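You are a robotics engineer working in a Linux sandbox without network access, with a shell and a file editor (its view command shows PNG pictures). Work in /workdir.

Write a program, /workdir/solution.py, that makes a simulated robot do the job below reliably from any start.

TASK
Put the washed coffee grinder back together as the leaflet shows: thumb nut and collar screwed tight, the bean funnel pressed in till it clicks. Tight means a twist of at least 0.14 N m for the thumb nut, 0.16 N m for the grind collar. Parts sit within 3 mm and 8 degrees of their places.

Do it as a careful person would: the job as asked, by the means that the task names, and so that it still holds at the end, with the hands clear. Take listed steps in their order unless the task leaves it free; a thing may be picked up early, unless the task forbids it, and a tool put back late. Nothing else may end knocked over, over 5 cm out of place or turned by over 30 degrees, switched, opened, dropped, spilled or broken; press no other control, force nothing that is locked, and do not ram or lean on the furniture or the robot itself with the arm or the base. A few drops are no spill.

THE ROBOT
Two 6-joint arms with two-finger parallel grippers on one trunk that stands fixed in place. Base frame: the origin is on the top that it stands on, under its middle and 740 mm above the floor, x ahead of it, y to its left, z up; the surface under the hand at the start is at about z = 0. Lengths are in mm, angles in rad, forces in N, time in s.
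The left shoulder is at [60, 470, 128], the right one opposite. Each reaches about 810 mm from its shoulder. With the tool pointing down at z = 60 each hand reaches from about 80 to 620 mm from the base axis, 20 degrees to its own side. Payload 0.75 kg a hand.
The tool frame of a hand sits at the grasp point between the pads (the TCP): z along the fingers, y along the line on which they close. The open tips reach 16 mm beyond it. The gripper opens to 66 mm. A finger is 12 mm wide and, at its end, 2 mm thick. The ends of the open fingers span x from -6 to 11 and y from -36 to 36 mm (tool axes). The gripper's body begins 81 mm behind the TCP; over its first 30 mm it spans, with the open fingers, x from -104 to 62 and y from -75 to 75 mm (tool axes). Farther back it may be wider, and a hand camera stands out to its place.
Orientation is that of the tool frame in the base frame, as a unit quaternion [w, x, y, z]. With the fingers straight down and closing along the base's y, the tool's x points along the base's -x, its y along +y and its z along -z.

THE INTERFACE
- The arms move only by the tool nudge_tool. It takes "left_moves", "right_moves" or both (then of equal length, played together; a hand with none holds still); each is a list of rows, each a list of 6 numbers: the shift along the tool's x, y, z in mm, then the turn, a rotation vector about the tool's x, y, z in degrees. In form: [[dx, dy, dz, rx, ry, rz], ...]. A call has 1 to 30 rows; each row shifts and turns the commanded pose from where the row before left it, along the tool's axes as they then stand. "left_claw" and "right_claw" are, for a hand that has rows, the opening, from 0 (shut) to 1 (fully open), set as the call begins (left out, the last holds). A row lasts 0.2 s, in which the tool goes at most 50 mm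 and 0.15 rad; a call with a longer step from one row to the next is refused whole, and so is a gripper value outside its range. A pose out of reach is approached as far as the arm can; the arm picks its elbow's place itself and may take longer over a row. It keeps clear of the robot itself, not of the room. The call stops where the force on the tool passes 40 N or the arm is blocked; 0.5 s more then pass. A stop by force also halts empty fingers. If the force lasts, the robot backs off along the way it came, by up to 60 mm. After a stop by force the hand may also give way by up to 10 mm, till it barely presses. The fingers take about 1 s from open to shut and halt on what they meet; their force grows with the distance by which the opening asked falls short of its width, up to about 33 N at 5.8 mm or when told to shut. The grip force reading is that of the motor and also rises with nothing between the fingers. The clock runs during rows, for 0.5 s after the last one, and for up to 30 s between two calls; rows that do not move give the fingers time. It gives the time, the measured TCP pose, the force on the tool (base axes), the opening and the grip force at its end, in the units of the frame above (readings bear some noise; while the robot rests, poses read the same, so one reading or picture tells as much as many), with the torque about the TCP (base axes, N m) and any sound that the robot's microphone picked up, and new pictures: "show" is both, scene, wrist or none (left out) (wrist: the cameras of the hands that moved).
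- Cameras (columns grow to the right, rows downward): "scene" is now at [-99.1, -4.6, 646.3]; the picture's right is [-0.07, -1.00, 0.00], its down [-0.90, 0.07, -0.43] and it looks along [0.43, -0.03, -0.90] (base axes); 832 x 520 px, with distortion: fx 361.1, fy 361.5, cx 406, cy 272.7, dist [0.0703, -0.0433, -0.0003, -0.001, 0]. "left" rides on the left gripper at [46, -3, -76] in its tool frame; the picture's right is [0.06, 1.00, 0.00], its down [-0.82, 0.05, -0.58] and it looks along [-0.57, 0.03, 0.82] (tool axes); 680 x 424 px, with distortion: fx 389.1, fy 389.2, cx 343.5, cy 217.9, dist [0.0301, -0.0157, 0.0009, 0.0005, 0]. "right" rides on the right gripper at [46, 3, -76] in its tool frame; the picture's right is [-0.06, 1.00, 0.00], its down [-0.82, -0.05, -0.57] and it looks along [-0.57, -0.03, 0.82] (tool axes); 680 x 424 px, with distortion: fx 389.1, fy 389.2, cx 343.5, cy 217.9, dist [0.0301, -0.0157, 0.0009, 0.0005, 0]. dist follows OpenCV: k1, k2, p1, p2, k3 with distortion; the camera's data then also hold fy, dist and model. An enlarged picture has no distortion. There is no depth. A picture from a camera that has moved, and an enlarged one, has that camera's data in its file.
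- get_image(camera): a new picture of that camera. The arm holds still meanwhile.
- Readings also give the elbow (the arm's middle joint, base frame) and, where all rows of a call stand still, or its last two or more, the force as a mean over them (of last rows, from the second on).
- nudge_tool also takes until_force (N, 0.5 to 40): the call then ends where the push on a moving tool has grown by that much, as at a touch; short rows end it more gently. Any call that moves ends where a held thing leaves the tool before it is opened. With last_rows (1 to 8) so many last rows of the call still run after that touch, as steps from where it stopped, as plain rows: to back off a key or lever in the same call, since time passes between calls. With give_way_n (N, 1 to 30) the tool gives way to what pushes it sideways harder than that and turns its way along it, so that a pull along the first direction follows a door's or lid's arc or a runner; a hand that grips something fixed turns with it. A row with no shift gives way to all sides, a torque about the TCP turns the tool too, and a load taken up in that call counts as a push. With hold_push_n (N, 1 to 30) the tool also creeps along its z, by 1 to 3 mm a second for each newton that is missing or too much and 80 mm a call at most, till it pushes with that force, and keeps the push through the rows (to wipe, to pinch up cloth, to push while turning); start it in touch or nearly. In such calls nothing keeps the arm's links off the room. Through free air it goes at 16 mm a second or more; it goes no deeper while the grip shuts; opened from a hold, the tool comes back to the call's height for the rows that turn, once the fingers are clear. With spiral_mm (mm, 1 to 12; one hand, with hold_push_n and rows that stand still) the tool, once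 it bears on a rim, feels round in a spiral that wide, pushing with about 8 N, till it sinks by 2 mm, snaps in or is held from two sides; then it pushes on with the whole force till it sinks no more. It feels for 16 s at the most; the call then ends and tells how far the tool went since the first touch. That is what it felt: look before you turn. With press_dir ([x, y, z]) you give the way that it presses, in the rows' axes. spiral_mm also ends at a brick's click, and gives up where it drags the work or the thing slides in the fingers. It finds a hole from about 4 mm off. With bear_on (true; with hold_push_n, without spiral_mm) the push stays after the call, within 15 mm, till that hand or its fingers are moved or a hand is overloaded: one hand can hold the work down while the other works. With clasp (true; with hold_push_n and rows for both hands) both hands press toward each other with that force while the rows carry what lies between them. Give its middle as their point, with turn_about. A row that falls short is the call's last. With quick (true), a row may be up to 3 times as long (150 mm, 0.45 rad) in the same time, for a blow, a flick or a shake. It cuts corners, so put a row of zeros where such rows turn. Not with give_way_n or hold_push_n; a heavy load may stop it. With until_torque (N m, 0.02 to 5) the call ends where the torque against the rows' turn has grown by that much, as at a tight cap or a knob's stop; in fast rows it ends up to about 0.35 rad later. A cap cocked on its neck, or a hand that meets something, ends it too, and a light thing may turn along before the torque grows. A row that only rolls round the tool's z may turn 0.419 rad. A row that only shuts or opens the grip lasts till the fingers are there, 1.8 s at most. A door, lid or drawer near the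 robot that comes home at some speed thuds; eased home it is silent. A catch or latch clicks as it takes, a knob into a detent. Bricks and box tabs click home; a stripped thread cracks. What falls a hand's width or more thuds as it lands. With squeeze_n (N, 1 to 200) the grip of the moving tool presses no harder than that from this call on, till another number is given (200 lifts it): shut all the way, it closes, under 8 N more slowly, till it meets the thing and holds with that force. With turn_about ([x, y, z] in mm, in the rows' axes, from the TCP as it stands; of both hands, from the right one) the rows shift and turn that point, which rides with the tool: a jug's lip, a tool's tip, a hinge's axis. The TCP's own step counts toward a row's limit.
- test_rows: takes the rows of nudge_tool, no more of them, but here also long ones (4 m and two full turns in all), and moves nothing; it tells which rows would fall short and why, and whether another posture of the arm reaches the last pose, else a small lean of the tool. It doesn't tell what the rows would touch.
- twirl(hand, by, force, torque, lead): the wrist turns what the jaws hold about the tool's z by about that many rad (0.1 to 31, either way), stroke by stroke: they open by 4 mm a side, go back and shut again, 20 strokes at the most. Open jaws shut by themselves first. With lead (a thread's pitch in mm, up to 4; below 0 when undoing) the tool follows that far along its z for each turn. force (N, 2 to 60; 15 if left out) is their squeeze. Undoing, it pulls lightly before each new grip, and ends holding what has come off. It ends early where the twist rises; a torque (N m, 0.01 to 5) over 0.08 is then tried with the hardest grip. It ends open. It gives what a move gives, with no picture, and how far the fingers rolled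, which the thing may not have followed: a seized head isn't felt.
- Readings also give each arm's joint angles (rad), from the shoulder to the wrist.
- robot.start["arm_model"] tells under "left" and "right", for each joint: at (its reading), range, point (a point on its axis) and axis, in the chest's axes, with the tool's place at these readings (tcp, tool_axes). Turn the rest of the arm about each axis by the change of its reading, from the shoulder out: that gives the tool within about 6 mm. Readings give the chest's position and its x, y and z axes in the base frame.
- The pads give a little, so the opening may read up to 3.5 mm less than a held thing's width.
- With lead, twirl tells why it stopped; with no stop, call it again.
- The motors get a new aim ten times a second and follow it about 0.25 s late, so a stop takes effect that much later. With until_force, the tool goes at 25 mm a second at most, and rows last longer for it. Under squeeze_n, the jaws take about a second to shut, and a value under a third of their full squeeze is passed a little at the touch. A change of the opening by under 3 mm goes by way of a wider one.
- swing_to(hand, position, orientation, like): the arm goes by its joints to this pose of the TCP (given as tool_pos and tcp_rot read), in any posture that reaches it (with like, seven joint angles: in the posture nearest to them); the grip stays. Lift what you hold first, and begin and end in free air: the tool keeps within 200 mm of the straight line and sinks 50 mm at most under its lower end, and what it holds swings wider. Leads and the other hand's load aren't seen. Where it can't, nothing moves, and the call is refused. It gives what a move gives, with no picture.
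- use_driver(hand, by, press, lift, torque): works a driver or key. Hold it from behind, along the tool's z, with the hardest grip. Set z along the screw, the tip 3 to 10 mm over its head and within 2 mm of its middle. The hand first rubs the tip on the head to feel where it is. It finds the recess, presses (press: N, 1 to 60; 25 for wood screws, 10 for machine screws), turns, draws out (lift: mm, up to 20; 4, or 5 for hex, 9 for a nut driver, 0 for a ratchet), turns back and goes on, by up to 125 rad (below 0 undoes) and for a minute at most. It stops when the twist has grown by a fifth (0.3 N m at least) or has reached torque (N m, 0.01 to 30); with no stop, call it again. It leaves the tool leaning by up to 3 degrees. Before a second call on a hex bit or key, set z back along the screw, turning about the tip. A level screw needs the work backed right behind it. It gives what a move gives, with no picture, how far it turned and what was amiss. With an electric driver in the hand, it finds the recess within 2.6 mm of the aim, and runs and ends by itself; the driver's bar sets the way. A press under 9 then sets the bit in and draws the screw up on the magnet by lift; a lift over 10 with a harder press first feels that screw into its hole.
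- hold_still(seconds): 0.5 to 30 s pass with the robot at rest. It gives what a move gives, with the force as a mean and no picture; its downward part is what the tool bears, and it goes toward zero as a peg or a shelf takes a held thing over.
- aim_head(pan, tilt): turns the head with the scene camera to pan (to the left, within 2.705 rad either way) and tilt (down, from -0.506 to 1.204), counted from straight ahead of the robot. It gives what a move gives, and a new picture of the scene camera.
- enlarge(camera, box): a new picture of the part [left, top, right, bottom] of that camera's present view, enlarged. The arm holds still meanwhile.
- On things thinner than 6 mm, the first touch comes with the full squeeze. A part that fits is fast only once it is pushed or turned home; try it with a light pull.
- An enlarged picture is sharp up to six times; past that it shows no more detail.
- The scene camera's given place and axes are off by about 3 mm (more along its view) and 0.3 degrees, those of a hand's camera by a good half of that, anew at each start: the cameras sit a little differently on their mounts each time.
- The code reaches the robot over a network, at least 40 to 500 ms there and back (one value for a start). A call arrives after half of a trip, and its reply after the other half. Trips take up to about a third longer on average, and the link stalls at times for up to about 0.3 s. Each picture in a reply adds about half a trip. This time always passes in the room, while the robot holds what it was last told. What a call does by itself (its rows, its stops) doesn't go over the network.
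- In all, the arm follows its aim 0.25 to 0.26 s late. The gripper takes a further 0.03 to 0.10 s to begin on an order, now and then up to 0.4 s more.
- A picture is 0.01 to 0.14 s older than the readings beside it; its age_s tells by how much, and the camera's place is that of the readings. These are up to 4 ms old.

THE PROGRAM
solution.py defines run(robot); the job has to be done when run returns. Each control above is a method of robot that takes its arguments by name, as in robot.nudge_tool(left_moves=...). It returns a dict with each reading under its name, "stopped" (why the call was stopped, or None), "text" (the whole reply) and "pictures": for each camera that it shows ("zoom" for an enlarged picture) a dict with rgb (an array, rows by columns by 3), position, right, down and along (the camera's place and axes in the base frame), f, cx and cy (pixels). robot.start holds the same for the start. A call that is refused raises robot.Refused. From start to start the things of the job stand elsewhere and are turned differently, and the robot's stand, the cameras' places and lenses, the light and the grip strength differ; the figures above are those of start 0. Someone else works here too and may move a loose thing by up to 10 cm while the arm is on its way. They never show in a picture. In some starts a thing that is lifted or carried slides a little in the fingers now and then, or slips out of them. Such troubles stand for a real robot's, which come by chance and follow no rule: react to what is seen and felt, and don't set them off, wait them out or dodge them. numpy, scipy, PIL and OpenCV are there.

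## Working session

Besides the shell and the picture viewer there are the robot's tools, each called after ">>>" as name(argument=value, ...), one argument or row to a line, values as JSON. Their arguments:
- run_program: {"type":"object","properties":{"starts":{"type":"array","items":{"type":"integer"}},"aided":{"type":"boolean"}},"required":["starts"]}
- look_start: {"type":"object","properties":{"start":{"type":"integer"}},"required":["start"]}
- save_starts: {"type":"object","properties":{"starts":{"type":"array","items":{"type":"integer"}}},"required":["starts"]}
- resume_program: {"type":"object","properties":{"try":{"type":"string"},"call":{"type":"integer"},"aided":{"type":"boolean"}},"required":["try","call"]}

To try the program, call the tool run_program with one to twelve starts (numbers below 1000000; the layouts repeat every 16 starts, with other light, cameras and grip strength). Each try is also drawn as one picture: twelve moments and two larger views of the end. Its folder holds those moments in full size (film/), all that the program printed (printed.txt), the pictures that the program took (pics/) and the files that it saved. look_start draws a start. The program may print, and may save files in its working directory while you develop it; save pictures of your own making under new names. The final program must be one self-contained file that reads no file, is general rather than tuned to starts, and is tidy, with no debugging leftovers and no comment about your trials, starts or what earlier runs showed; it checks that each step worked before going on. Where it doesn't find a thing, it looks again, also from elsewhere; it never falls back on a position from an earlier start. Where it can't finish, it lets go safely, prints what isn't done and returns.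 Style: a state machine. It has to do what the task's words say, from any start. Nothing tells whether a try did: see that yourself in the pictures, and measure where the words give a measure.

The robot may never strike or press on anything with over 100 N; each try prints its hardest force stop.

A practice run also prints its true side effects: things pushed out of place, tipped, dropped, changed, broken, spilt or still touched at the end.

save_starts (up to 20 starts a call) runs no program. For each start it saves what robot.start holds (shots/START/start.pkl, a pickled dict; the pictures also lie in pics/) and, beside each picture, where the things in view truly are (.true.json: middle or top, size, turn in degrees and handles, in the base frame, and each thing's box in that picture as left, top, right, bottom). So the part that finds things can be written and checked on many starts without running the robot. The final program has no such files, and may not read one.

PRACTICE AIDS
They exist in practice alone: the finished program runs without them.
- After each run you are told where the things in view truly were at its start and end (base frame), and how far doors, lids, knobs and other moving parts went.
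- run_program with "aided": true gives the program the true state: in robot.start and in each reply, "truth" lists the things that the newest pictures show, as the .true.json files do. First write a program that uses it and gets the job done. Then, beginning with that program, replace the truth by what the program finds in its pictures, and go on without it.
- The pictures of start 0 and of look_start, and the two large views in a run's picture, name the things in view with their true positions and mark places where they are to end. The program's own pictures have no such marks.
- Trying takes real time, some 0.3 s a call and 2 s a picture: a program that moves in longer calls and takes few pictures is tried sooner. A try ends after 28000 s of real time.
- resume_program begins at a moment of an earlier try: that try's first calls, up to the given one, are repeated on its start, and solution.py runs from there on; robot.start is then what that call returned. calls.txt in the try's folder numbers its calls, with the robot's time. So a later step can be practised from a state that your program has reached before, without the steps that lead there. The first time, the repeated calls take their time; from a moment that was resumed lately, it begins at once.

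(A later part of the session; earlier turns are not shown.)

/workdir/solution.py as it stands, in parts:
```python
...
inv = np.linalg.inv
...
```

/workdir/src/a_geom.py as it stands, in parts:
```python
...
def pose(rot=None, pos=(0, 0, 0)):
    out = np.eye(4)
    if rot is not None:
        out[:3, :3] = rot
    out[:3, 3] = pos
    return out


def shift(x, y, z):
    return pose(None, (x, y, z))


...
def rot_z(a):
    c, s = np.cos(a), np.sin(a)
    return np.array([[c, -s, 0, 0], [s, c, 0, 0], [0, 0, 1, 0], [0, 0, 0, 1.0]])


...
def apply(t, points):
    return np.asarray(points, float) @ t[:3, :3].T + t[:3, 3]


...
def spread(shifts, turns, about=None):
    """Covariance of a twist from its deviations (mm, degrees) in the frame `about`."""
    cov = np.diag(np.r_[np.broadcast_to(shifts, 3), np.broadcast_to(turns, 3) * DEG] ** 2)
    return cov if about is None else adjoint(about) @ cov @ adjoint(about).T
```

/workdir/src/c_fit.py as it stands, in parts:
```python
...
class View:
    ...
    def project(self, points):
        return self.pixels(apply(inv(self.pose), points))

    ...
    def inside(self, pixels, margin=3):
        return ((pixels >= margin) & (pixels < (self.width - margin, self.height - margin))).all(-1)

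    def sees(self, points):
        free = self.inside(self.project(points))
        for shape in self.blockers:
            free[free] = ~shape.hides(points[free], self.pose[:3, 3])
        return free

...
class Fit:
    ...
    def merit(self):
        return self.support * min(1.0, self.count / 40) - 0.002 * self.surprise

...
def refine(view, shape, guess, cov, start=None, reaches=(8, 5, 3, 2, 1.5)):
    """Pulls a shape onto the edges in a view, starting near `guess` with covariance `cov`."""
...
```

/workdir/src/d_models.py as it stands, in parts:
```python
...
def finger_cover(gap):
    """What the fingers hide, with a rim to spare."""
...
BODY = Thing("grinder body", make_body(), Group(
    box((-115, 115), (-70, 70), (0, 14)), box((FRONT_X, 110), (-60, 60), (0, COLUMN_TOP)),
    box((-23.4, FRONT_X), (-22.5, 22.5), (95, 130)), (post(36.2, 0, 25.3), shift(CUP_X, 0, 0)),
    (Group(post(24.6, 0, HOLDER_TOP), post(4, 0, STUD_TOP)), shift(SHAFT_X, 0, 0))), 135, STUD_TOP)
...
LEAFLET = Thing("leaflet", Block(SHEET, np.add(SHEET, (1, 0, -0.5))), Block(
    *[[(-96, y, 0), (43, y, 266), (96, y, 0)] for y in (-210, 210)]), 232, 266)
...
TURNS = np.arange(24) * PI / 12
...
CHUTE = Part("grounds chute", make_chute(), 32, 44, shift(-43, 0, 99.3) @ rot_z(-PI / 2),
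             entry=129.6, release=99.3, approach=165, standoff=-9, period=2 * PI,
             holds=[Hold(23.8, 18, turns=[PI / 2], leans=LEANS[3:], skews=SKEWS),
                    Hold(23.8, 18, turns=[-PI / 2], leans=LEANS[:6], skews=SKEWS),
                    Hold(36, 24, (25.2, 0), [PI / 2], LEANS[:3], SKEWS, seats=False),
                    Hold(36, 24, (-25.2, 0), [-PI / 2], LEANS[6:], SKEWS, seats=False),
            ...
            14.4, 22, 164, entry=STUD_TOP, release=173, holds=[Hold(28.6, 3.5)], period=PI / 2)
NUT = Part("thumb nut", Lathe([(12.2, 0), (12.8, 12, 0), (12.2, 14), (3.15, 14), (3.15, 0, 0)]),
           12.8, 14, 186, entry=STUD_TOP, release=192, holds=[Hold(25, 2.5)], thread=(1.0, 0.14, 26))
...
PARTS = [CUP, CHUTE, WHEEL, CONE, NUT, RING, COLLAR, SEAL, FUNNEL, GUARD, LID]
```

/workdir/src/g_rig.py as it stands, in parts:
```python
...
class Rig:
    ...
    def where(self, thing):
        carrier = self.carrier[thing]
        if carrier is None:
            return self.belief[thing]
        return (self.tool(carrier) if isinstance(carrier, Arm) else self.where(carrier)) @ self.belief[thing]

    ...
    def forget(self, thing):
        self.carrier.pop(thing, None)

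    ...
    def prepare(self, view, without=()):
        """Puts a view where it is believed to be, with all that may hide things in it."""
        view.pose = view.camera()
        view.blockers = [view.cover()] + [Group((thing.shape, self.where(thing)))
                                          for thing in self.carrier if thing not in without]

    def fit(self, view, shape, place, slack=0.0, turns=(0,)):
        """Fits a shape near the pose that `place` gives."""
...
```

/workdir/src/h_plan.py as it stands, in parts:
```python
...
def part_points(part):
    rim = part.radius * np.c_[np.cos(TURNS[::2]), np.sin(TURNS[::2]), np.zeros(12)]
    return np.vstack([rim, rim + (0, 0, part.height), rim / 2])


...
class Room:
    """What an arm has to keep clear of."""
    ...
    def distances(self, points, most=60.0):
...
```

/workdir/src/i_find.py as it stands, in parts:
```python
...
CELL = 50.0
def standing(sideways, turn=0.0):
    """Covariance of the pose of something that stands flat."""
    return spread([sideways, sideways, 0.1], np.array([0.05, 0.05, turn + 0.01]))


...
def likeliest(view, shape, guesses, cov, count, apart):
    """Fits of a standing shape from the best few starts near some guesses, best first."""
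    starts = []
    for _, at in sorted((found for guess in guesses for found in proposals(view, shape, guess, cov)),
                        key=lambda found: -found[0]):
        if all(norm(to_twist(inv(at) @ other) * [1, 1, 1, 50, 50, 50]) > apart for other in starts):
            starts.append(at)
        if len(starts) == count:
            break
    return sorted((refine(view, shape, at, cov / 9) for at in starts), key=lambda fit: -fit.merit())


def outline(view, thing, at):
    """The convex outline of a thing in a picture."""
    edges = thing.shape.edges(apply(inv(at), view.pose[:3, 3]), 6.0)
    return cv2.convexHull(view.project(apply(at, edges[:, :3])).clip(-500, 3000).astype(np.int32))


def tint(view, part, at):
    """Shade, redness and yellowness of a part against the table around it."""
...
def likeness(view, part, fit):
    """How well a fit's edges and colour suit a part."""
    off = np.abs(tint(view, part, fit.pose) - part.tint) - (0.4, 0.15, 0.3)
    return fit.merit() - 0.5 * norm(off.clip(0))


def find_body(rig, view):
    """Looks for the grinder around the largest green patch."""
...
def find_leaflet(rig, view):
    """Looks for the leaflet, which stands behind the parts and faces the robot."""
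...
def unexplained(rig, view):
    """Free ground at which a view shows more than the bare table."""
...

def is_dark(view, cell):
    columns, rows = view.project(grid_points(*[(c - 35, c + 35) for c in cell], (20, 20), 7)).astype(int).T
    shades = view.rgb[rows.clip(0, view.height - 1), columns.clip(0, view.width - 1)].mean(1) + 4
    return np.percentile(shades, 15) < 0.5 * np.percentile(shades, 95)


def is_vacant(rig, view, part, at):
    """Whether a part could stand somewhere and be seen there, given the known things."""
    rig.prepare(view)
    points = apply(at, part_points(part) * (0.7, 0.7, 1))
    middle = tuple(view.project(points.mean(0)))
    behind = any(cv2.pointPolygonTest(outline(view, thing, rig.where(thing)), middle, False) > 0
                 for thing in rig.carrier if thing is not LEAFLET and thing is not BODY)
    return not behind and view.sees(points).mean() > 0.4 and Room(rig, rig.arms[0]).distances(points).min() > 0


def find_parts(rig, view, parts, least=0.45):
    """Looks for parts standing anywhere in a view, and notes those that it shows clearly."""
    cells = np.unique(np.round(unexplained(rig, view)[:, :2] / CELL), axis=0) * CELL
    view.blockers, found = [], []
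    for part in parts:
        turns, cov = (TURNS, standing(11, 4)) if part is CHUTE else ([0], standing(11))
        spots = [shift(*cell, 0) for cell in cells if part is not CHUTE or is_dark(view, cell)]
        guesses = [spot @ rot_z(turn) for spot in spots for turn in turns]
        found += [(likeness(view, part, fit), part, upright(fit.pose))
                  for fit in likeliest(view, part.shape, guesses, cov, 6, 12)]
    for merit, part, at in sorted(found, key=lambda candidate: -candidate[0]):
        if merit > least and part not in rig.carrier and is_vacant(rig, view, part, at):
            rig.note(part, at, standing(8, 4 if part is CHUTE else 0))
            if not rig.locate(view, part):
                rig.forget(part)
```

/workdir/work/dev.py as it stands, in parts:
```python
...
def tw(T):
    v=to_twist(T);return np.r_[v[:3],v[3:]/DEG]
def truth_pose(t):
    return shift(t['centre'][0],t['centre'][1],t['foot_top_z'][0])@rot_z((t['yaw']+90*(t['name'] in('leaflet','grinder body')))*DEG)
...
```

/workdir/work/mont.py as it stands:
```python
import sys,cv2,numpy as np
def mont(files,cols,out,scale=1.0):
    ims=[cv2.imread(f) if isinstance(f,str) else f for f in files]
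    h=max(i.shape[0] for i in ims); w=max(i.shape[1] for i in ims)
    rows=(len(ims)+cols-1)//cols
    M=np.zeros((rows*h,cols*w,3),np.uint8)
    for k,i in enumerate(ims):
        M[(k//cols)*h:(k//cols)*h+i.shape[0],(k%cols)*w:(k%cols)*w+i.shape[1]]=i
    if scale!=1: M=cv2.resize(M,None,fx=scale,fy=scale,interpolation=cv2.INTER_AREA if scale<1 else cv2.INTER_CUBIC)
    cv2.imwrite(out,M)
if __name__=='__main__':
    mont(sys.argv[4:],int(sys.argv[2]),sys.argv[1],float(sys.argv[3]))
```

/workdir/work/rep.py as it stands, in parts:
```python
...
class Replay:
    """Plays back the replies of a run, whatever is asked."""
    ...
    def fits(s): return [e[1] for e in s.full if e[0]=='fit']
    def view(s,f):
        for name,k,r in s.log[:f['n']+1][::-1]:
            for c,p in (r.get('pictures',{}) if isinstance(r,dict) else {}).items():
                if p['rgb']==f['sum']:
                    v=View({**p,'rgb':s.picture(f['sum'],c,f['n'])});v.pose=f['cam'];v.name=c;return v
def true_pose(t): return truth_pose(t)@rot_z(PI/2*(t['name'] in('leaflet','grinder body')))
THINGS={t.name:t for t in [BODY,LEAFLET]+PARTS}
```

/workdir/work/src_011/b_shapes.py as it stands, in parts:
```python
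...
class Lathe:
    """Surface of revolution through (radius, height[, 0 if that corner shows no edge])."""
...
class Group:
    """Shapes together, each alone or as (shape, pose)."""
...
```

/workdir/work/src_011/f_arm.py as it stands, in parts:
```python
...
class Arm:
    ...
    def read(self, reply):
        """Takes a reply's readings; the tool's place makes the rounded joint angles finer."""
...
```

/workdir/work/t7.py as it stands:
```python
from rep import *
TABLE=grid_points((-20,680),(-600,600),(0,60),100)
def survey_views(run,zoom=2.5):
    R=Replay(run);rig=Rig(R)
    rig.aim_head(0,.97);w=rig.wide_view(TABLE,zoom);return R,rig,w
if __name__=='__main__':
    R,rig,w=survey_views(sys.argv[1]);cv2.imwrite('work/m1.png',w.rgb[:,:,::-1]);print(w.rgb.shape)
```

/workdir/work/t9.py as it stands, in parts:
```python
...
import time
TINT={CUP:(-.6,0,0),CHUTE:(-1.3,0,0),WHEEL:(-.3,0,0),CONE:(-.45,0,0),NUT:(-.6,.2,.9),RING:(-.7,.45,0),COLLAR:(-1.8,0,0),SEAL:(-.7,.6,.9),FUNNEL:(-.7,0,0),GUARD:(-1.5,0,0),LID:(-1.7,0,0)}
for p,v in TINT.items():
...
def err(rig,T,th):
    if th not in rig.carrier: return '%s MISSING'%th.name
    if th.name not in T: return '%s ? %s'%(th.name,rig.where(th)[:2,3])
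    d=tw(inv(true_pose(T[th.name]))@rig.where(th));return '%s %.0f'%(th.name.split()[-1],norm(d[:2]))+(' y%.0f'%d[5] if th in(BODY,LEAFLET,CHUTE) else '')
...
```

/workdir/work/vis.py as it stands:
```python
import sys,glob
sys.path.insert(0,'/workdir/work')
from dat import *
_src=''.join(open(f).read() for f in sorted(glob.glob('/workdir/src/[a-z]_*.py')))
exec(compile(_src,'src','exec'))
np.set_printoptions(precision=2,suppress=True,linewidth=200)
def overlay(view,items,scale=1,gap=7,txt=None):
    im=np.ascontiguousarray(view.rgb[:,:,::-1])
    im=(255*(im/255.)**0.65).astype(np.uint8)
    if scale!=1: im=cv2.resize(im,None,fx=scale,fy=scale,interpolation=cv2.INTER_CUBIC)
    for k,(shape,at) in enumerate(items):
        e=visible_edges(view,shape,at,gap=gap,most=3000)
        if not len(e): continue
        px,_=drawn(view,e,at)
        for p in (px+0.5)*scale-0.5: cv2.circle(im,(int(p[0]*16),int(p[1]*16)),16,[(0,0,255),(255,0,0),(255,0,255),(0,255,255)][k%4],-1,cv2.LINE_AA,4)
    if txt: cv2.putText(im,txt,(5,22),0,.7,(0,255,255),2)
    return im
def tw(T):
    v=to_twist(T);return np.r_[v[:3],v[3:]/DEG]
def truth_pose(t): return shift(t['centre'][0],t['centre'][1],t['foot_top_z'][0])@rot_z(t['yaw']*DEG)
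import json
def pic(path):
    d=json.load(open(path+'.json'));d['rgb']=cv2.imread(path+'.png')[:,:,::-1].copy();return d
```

View /workdir/work/m1.png

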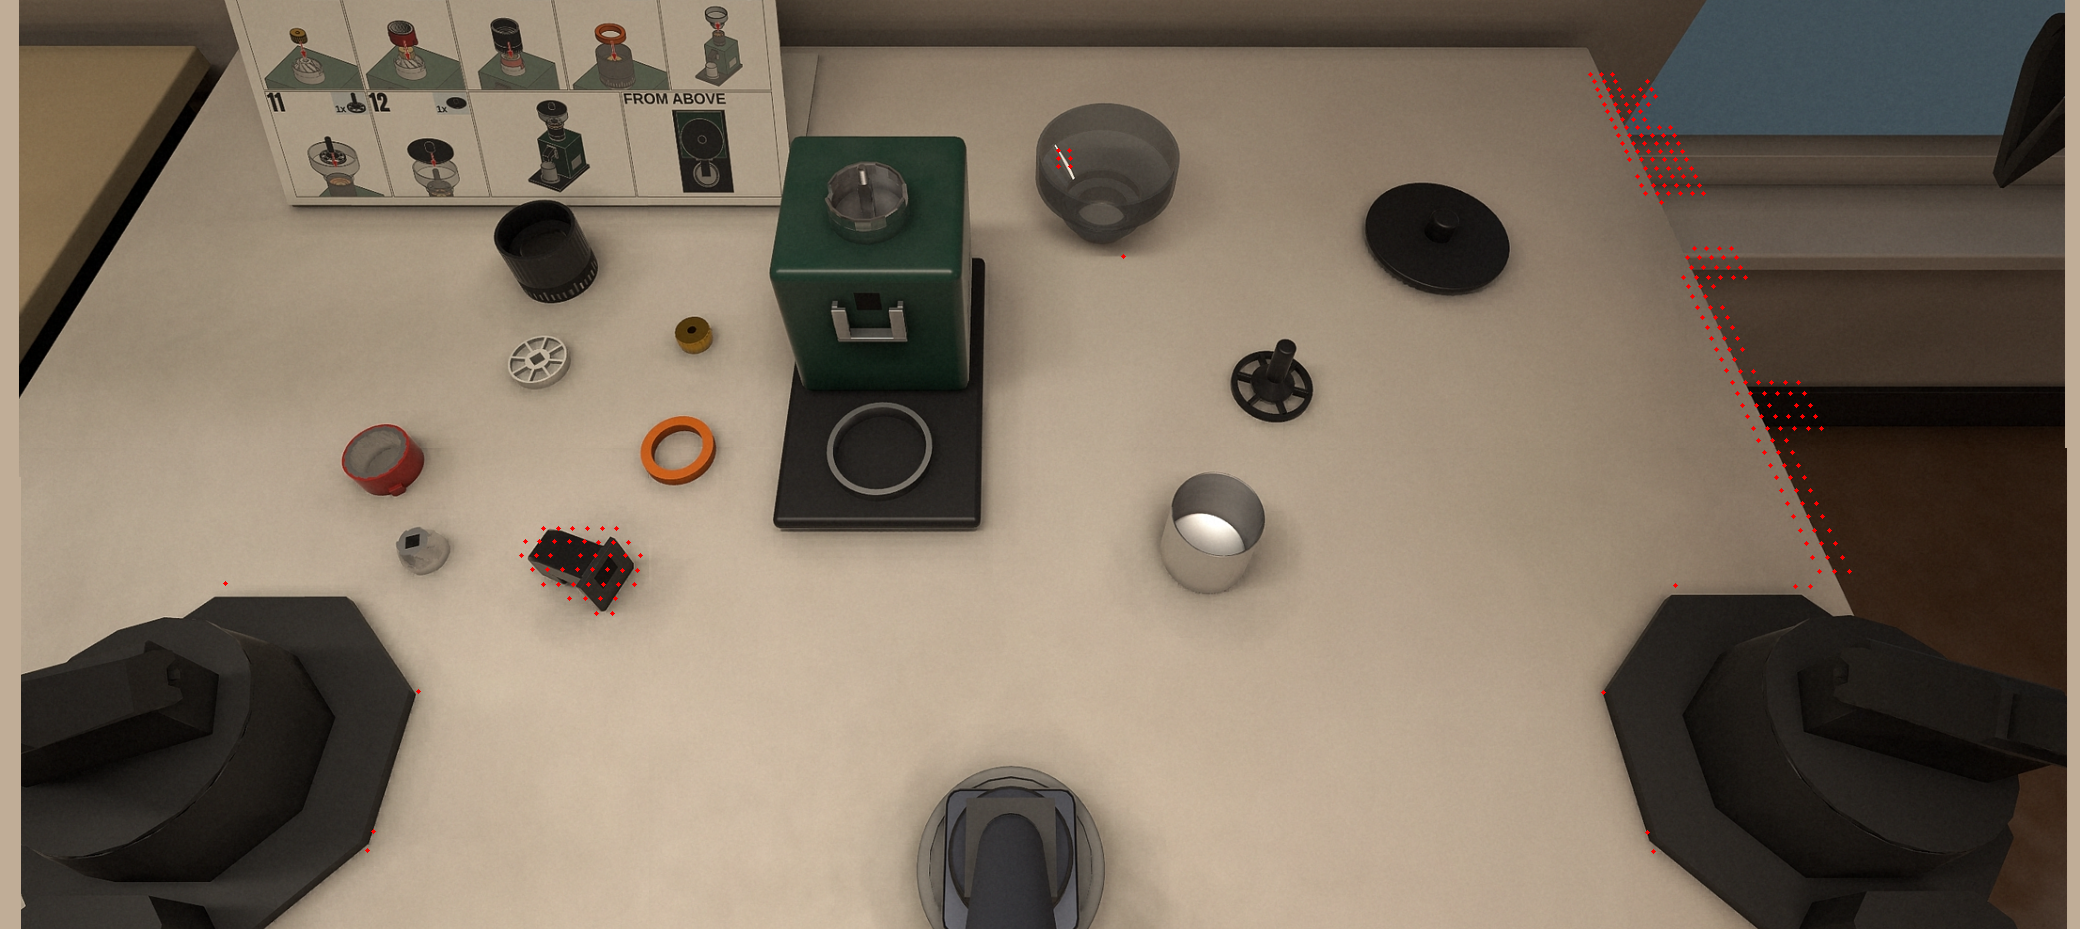

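```bash
cd /workdir; python - <<'EOF'
s=open('/workdir/src/i_find.py').read()
s=s.replace('''    return sorted((refine(view, shape, at, cov / 9) for at in starts), key=lambda fit: -fit.merit())''','''    fits = [refine(view, shape, refine(view, shape, at, cov).pose, cov) for at in starts]
    return sorted(fits, key=lambda fit: -fit.merit())''')
s=s.replace('''        turns, cov = (TURNS, standing(11, 4)) if part is CHUTE else ([0], standing(11))
        spots = [shift(*cell, 0) for cell in cells if part is not CHUTE or is_dark(view, cell)]
        guesses = [spot @ rot_z(turn) for spot in spots for turn in turns]
''','''        turns, cov = (TURNS, standing(11, 6)) if part is CHUTE else ([0], standing(11))
        guesses = [shift(*cell, 0) @ rot_z(turn) for cell in cells for turn in turns]
''')
i=s.index('def is_dark');j=s.index('def is_vacant')
s=s[:i]+s[j:]
s=s.replace('''    cells = np.unique(np.round(unexplained(rig, view)[:, :2] / CELL), axis=0) * CELL
    view.blockers, found = [], []
''','''    cells, counts = np.unique(np.round(unexplained(rig, view)[:, :2] / CELL), axis=0, return_counts=True)
    cells, view.blockers, found = cells[counts > 1] * CELL, [], []
''')
open('/workdir/src/i_find.py','w').write(s)
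EOF
sed -i 's/CHUTE:(-1.3/CHUTE:(-1.45/;s/NUT:(-.6,.2,.9)/NUT:(-.85,.25,.95)/;s/RING:(-.7,.45,0)/RING:(-.75,.6,0)/;s/COLLAR:(-1.8/COLLAR:(-1.65/;s/GUARD:(-1.5/GUARD:(-1.6/;s/^    print(.    .,/    0 and print("",/' work/t9.py
(python work/t9.py 012_start16 012_start17 012_start19 012_start20 012_start21 012_start22 > work/o1.txt &  python work/t9.py 012_start18 012_start23 012_start24 012_start25 012_start29 012_start31 > work/o2.txt; wait; cat work/o1.txt work/o2.txt)
```

```text
012_start16 body 4 y0 | leaflet 3 y0 | cup 3 | chute 3 y-0 | wheel 3 | burr 5 | nut 2 | ring burr MISSING | collar 5 | seal 3 | funnel 4 | guard 3 | lid 4 3 3 6 8s
012_start17 body 0 y0 | leaflet 1 y1 | cup 1 | grounds chute MISSING | wheel 1 | burr 1 | nut 1 | burr 1 | collar 1 | seal 1 | funnel 1 | guard 1 | lid 1 4 4 6 6s
012_start19 body 4 y0 | leaflet 3 y0 | cup 5 | chute 4 y-1 | wheel 4 | burr 4 | nut 3 | ring burr MISSING | collar 4 | seal 3 | funnel 5 | guard 5 | lid 4 5 4 7 14s
012_start20 body 3 y-0 | leaflet 4 y-1 | cup 3 | chute 3 y-0 | wheel 3 | burr 3 | nut 2 | burr 2 | collar 3 | seal 3 | funnel 3 | guard 2 | lid 2 4 5 7 9s
012_start21 body 7 y0 | leaflet 8 y0 | cup 6 | chute 7 y-0 | wheel 8 | burr 7 | nut 7 | burr 7 | collar 8 | seal 8 | funnel 8 | guard 6 | lid 7 4 3 7 15s
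012_start22 body 4 y-0 | leaflet ? [639.5  236.34] | cup 3 | chute 4 y-0 | wheel 3 | burr 5 | nut 4 | burr 5 | collar 5 | seal 5 | funnel 3 | guard 4 | lid 2 3 4 8 15s
012_start18 body 5 y0 | leaflet 4 y-0 | cup 5 | chute 3 y-0 | wheel 3 | burr 5 | nut 4 | burr 5 | collar 4 | seal 4 | funnel 5 | guard 5 | lid 5 4 4 8 16s
012_start23 body 4 y-0 | leaflet ? [651.32 236.73] | cup 3 | chute 4 y1 | wheel 3 | burr 3 | nut 4 | burr 3 | collar 2 | seal 3 | funnel 5 | guard 3 | lid 2 3 4 7 14s
012_start24 body 5 y0 | leaflet 3 y0 | cup 6 | chute 5 y0 | wheel 6 | burr 4 | nut 3 | burr 4 | collar 4 | seal 5 | funnel 5 | guard 4 | lid 5 3 4 7 14s
012_start25 body 2 y0 | leaflet 2 y0 | cup 1 | chute 3 y0 | wheel 3 | burr 4 | nut 3 | burr 3 | collar 3 | seal 3 | funnel 2 | guard 1 | lid 2 5 5 7 13s
012_start29 body 2 y0 | leaflet 1 y1 | cup 3 | grounds chute MISSING | wheel 1 | burr 1 | nut 1 | burr 1 | collar 1 | seal 0 | funnel 3 | guard 2 | lid 3 3 3 7 11s
012_start31 body 3 y-0 | leaflet 7 y-0 | cup 3 | chute 5 y-0 | wheel 5 | burr 5 | nut 4 | burr 5 | grind collar MISSING | seal 4 | funnel 3 | guard 2 | lid 1 4 4 8 15s
```

```bash
cd /workdir; cat > work/t11.py <<'EOF'
from t9 import *
from mont import mont
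ims=[]
for run in ['012_start16','012_start17','012_start29','012_start31']:
    R,rig,w=survey_views(run);T=R.truth
    rig.prepare(w);find_body(rig,w);rig.prepare(rig.overview);find_leaflet(rig,rig.overview)
    find_parts(rig,w,[p for p in PARTS if p is not CHUTE]);find_parts(rig,w,[CHUTE])
    miss=[p for p in PARTS if p not in rig.carrier]
    for f in [f for f in R.fits() if f['name']==BODY.name][4:]:
        v=R.view(f);cam=rig.where(BODY)@inv(f['pose'])@f['cam'];side=v.name
        v.camera=lambda:cam;v.cover=lambda:Group((finger_cover(66),cam@inv(rig.belief[side,'camera'])))
        t=time.time();find_parts(rig,v,miss);print(run,side,[err(rig,T,p) for p in miss],'%.0fs'%(time.time()-t),[tint(v,p,rig.where(p)) for p in miss if p in rig.carrier])
        v.blockers=[];ims.append(overlay(v,[(p.shape,rig.where(p)) for p in miss if p in rig.carrier]))
        for p in miss: rig.forget(p)
mont(ims,3,'work/m1.png')
EOF
python work/t11.py
```

```text
012_start16 left ['ring burr MISSING'] 0s []
012_start16 right ['burr 4'] 0s [array([-1.11,  0.78,  0.07])]
012_start17 left ['grounds chute MISSING'] 3s []
012_start17 right ['chute 1 y0'] 4s [array([-1.25,  0.03,  0.01])]
012_start29 left ['chute 1 y1'] 4s [array([-1.54,  0.04,  0.01])]
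012_start29 right ['chute 3 y1'] 5s [array([-1.66,  0.07,  0.05])]
012_start31 left ['collar 2'] 0s [array([-2.07,  0.05,  0.03])]
012_start31 right ['collar 2'] 1s [array([-2.17,  0.04,  0.03])]
```

View /workdir/work/m1.png

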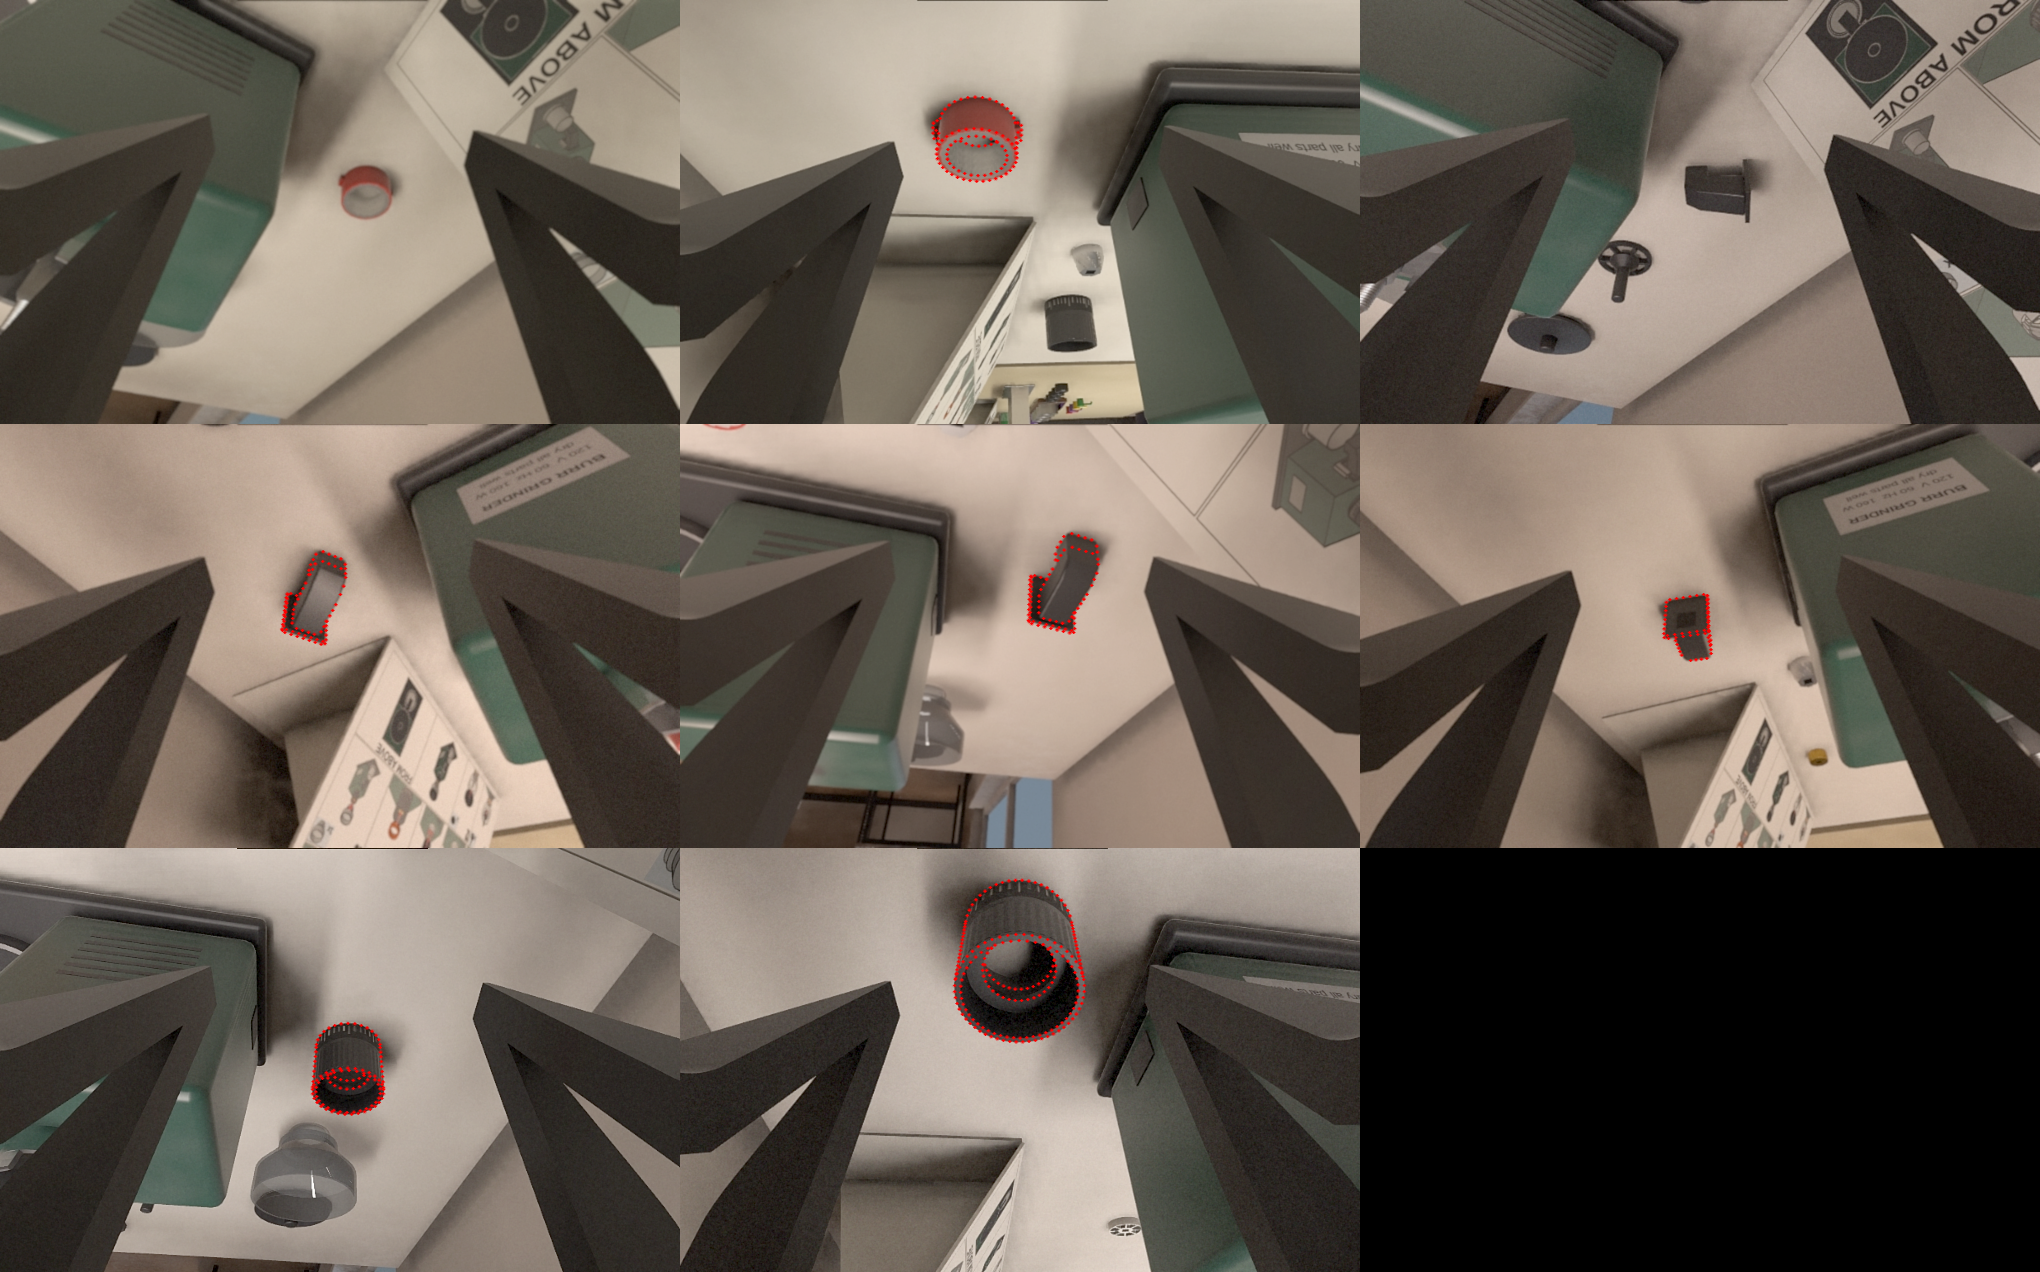

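```bash
cd /workdir; cat > work/t12.py <<'EOF'
from t9 import *
for run in ['012_start16','012_start17']:
    R,rig,w=survey_views(run);T=R.truth
    rig.prepare(w);find_body(rig,w);rig.prepare(rig.overview);find_leaflet(rig,rig.overview)
    find_parts(rig,w,[p for p in PARTS if p is not CHUTE]);find_parts(rig,w,[CHUTE])
    p,=[p for p in PARTS if p not in rig.carrier]
    for f in [f for f in R.fits() if f['name']==BODY.name][4:5]:
        v=R.view(f);cam=rig.where(BODY)@inv(f['pose'])@f['cam'];side=v.name
        v.camera=lambda:cam;v.cover=lambda:Group((finger_cover(66),cam@inv(rig.belief[side,'camera'])))
        g=unexplained(rig,v);cells = np.unique(np.round(g[:, :2] / CELL), axis=0) * CELL;print(len(g),cells);v.blockers=[]
        for f in likeliest(v,p.shape,[shift(*c,0)@rot_z(t) for c in cells for t in (TURNS if p is CHUTE else [0])],standing(11,6*(p is CHUTE)),6,12): print(f.support,f.count,likeness(v,p,f),tw(f.pose),tint(v,p,f.pose),is_vacant(rig,v,p,f.pose));v.blockers=[]
        print(T[p.name])
EOF
python work/t12.py
```

```text
84 [[ 400. -600.]
 [ 400. -550.]
 [ 400.  100.]
 [ 450. -600.]
 [ 450. -550.]
 [ 450.  100.]
 [ 500. -600.]
 [ 500.  -50.]
 [ 500.   -0.]
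 [ 550.  -50.]
 [ 550.    0.]
 [ 600. -600.]
 [ 600.    0.]
 [ 650. -600.]
 [ 650.  -50.]
 [ 650.   -0.]]
0.5844301962718741 67 0.5844301338185234 [533.61 -28.18  -0.     0.     0.     0.  ] [-0.86  0.59  0.04] False
0.2838769560689643 72 0.2838735153131723 [523.72 -13.12  -0.     0.    -0.     0.  ] [-0.76  0.52  0.03] False
0.281691563155036 42 -0.011339344121143236 [ 408.23 -580.53    0.01    0.      0.     -0.  ] [ 0.02 -0.    0.01] False
0.245569203006519 42 0.021747850318699385 [ 407.64 -607.77    0.      0.      0.     -0.  ] [-0.2   0.03  0.04] False
0.19077925696812437 42 -0.08887836005688457 [ 424.14 -580.67    0.01    0.     -0.      0.  ] [-0.01  0.01  0.  ] True
0.18951184822525385 44 -0.0675926998536899 [ 452.66 -611.5     0.      0.      0.     -0.  ] [-0.06  0.03  0.02] True
{'name': 'ring burr', 'centre': [529.0, -30.0, 12.0], 'size': [50.0, 44.0, 23.0], 'yaw': -173.0, 'tilt': 0, 'foot_top_z': [0.0, 23.0]}
148 [[ 450. -600.]
 [ 450. -550.]
 [ 450. -500.]
 [ 450.  150.]
 [ 500. -600.]
 [ 500. -550.]
 [ 500.   -0.]
 [ 500.   50.]
 [ 550. -600.]
 [ 550. -550.]
 [ 550.  -50.]
 [ 550.    0.]
 [ 550.   50.]
 [ 600. -600.]
 [ 600. -550.]
 [ 600.   -0.]
 [ 600.   50.]
 [ 650. -600.]
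 [ 650. -550.]
 [ 650.   50.]]
0.7189725487767636 75 0.718904075760749 [525.59  22.55   0.     0.     0.   -53.4 ] [-1.66  0.04  0.01] False
0.7138006346647489 83 0.7122752488883505 [525.82  22.46  -0.    -0.    -0.   -52.61] [-1.66  0.04  0.01] False
0.5038496845667807 76 0.43387071899295043 [650.97  76.45  -0.     0.     0.   148.57] [-1.99  0.05  0.05] False
0.5029040601781908 75 0.4374754834404025 [665.13  67.78   0.     0.     0.   148.54] [-1.98  0.06  0.05] False
0.6236927026613883 26 -0.11032090463241462 [ 452.75 -493.98   -0.     -0.     -0.     -0.38] [-0.02  0.01  0.01] False
0.39572831100763634 70 -0.10505504131515658 [604.65  45.47   0.    -0.     0.   -31.25] [-0.05  0.01  0.01] False
{'name': 'grounds chute', 'centre': [526.0, 22.0, 22.0], 'size': [36.0, 54.0, 44.0], 'yaw': -54.0, 'tilt': 0, 'foot_top_z': [0.0, 44.0]}
```

```bash
cd /workdir; cat >> work/t12.py <<'EOF'
        at=true_pose(T[p.name]);rig.prepare(v);pts=apply(at,part_points(p)*(.7,.7,1));m=tuple(v.project(pts.mean(0)))
        print('WHY',[(t.name,apply(inv(v.pose),rig.where(t)[:3,3])) for t in rig.carrier if cv2.pointPolygonTest(outline(v,t,rig.where(t)),m,False)>0],v.sees(pts).mean(),Room(rig,rig.arms[0]).distances(pts).min())
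EOF
python work/t12.py | grep WHY
```

```text
WHY [('grounds chute', array([-117.57, -324.3 ,   49.48]))] 1.0 60.0
WHY [('ring burr', array([ -10.12, -379.06,  -10.89]))] 1.0 60.0
```

```bash
cd /workdir; python - <<'EOF'
s=open('/workdir/src/i_find.py').read()
s=s.replace('''                 for thing in rig.carrier if thing is not LEAFLET and thing is not BODY)''','''                 for thing in rig.carrier if thing in PARTS and view.inside(view.project(rig.where(thing)[:3, 3])))''')
open('/workdir/src/i_find.py','w').write(s)
EOF
cat > work/t13.py <<'EOF'
from rep import *
from mont import mont
name=sys.argv[1];th=THINGS[name];ims=[]
for run in sys.argv[2:]:
    R=Replay(run);F=R.fits()
    for f in F:
        if f['name']!=name or f['wide'] or name not in f['seen']: continue
        b=[g for g in F if g['sum']==f['sum'] and g['name']==BODY.name and g['support']>.3]
        t=f['truth'][name]
        if not b or t['foot_top_z'][0]<100: continue
        rel=inv(b[0]['pose'])@b[0]['cam']@inv(f['cam'])@f['pose']
        tr=inv(true_pose(f['truth'][BODY.name]))@truth_pose(t)
        print(run,f['n'],'held' if name in f['held'] else 'free','%.2f'%f['support'],rel[:3,3]-tr[:3,3],tr[:3,3],t['size'])
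        if len(ims)<6 and f['n']%3==0:
            v=R.view(f);c=v.project(f['pose'][:3,3]).astype(int);im=overlay(v,[(th.shape,f['pose'])],scale=3,gap=12)
            im=np.pad(im,((600,600),(600,600),(0,0)));ims.append(im[c[1]*3+600-250:c[1]*3+600+400,c[0]*3+600-330:c[0]*3+600+330])
mont(ims,3,'work/m1.png')
EOF
python work/t13.py 'thumb nut' 010_start2 010_start5 011_start2 011_start4
```

```text
011_start2 29 held 0.75 [-0.85  0.59  2.3 ] [ 33.  -5. 217.] [25.0, 25.0, 14.0]
011_start2 32 held 0.77 [-0.75  0.55  2.34] [ 37.  -1. 203.] [25.0, 25.0, 14.0]
011_start2 47 free 0.76 [ 0.43 -0.52  1.16] [ 35.   0. 192.] [25.0, 25.0, 14.0]
011_start2 57 free 0.79 [ 0.53 -0.64  1.39] [ 35.   0. 191.] [25.0, 25.0, 14.0]
011_start2 64 free 0.79 [ 0.55 -0.65  1.58] [ 35.   0. 190.] [25.0, 25.0, 14.0]
011_start2 72 free 0.78 [ 0.55 -0.69  1.79] [ 35.   0. 189.] [25.0, 25.0, 14.0]
011_start2 80 free 0.78 [ 0.48 -0.77  1.84] [ 35.   0. 188.] [25.0, 25.0, 14.0]
011_start2 87 free 0.83 [ 0.49 -0.79  2.07] [ 35.   0. 187.] [25.0, 25.0, 14.0]
011_start2 95 free 0.83 [ 0.51 -0.8   2.18] [ 35.   0. 186.] [25.0, 25.0, 14.0]
011_start2 110 free 0.74 [ 0.17 -0.47  1.69] [ 35.   0. 186.] [25.0, 25.0, 14.0]
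```

View /workdir/work/m1.png

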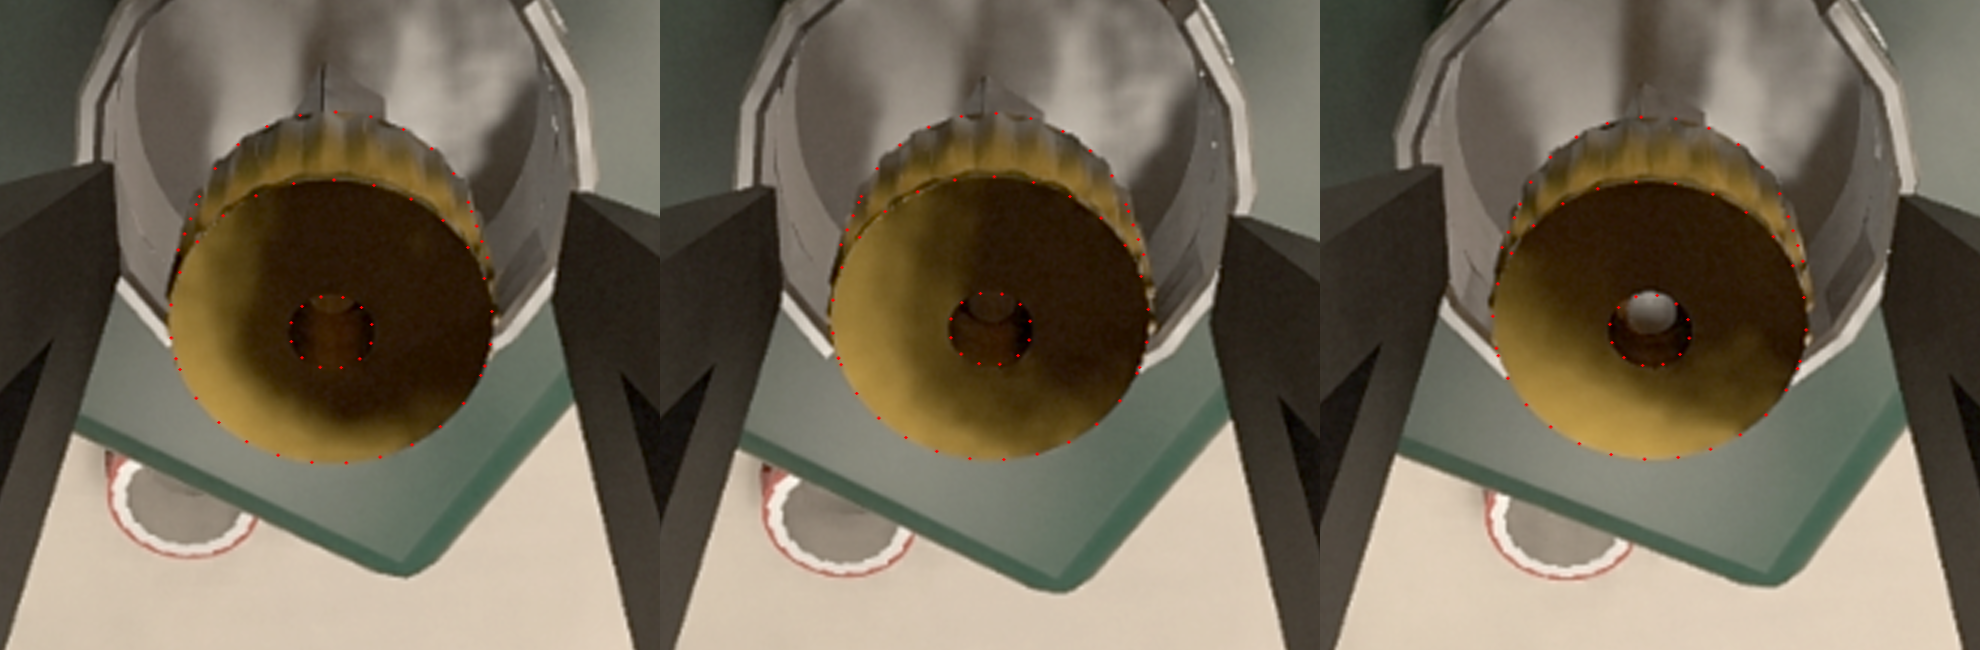

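```bash
cd /workdir; python - <<'EOF'
s=open('/workdir/src/d_models.py').read()
s=s.replace("Lathe([(12.2, 0), (12.8, 12, 0), (12.2, 14), (3.15, 14), (3.15, 0, 0)])","Lathe([(12.6, 0), (12.9, 12, 0), (12.5, 14), (3.25, 14), (3.25, 0, 0)])")
open('/workdir/src/d_models.py','w').write(s)
EOF
cat > work/t14.py <<'EOF'
from rep import *
import collections
res=collections.defaultdict(list)
for run in sys.argv[1:]:
    R=Replay(run);F=R.fits()
    for f in F:
        name=f['name']
        if name in('fingers',BODY.name,'leaflet') or f['wide'] or name not in f['seen'] or f['support']<.3: continue
        b=[g for g in F if g['sum']==f['sum'] and g['name']==BODY.name and g['support']>.3]
        t=f['truth'][name]
        if not b or t['foot_top_z'][0]<10: continue
        th=THINGS[name];v=R.view(f)
        if v.name not in f['tools']: continue
        tool,gap=f['tools'][v.name]
        v.blockers=[Group((finger_cover(gap),tool))]+[Group((THINGS[n].shape,P)) for n,P in f['things'].items() if n!=name]
        g=refine(v,th.shape,f['pose'],spread(5,[2,2,1]))
        rel=inv(b[0]['pose'])@b[0]['cam']@inv(f['cam'])@g.pose
        tr=inv(true_pose(f['truth'][BODY.name]))@truth_pose(t)
        res[name].append(np.r_[rel[2,3]-tr[2,3]-(th.height/2*(1-rel[2,2])*0),t['tilt'],g.support,f['cam'][2,3]-g.pose[2,3]-th.height,name in f['held']])
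for n,r in res.items():
    r=np.array(r)
    for h in (1,0):
        q=r[r[:,4]==h]
        if len(q): print(n,'held' if h else 'free',len(q),'dz',q[:,0].round(1),'sup %.2f dist %.0f'%(q[:,2].mean(),q[:,3].mean()))
EOF
python work/t14.py 010_start2 010_start5 010_start9 011_start2 011_start4 011_start5 011_start7 011_start9 011_start10 011_start11
```

```text
thumb nut held 4 dz [0.5 0.5 0.4 0.4] sup 0.81 dist 85
thumb nut free 31 dz [-0.4 -0.3 -0.1 -0.1 -0.2  0.1  0.1  0.4  0.6  0.2  0.1  0.6  0.3  0.1 -0.2  0.5  0.3 -0.1  0.8  0.6  0.  -0.2  0.6  0.2 -0.   0.7  0.3  0.3 -0.1  0.6  1.5] sup 0.84 dist 91
ring burr held 7 dz [ 0.4  0.1  0.5 -0.2  0.3  1.   0.7] sup 0.77 dist 70
ring burr free 4 dz [0.  0.5 0.4 0.8] sup 0.79 dist 99
grind collar held 13 dz [1.9 1.7 1.  1.9 1.7 1.2 1.7 1.4 0.7 1.9 1.1 0.6 0.6] sup 0.71 dist 51
grind collar free 19 dz [ 1.1  1.4  0.6  1.4  0.3 -0.4 -0.1  1.6  0.7 -0.3  0.1  1.6  0.1  1.4  0.6  1.2  0.5  0.9  1.3] sup 0.73 dist 64
silicone seal held 8 dz [0.7 0.7 1.6 1.7 1.6 1.4 0.6 1.1] sup 0.88 dist 81
silicone seal free 4 dz [ 0.3  1.1  1.2 -0. ] sup 0.83 dist 118
bean funnel held 6 dz [ 2.7  0.7  2.2  1.1 -0.2  0.5] sup 0.57 dist 51
bean funnel free 1 dz [-0.4] sup 0.62 dist 89
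sweeper wheel held 2 dz [1.8 0.8] sup 0.84 dist 76
sweeper wheel free 1 dz [0.9] sup 0.74 dist 120
cone burr held 2 dz [1.7 1.3] sup 0.54 dist 65
cone burr free 1 dz [0.6] sup 0.56 dist 109
finger guard held 1 dz [1.7] sup 0.60 dist 57
```

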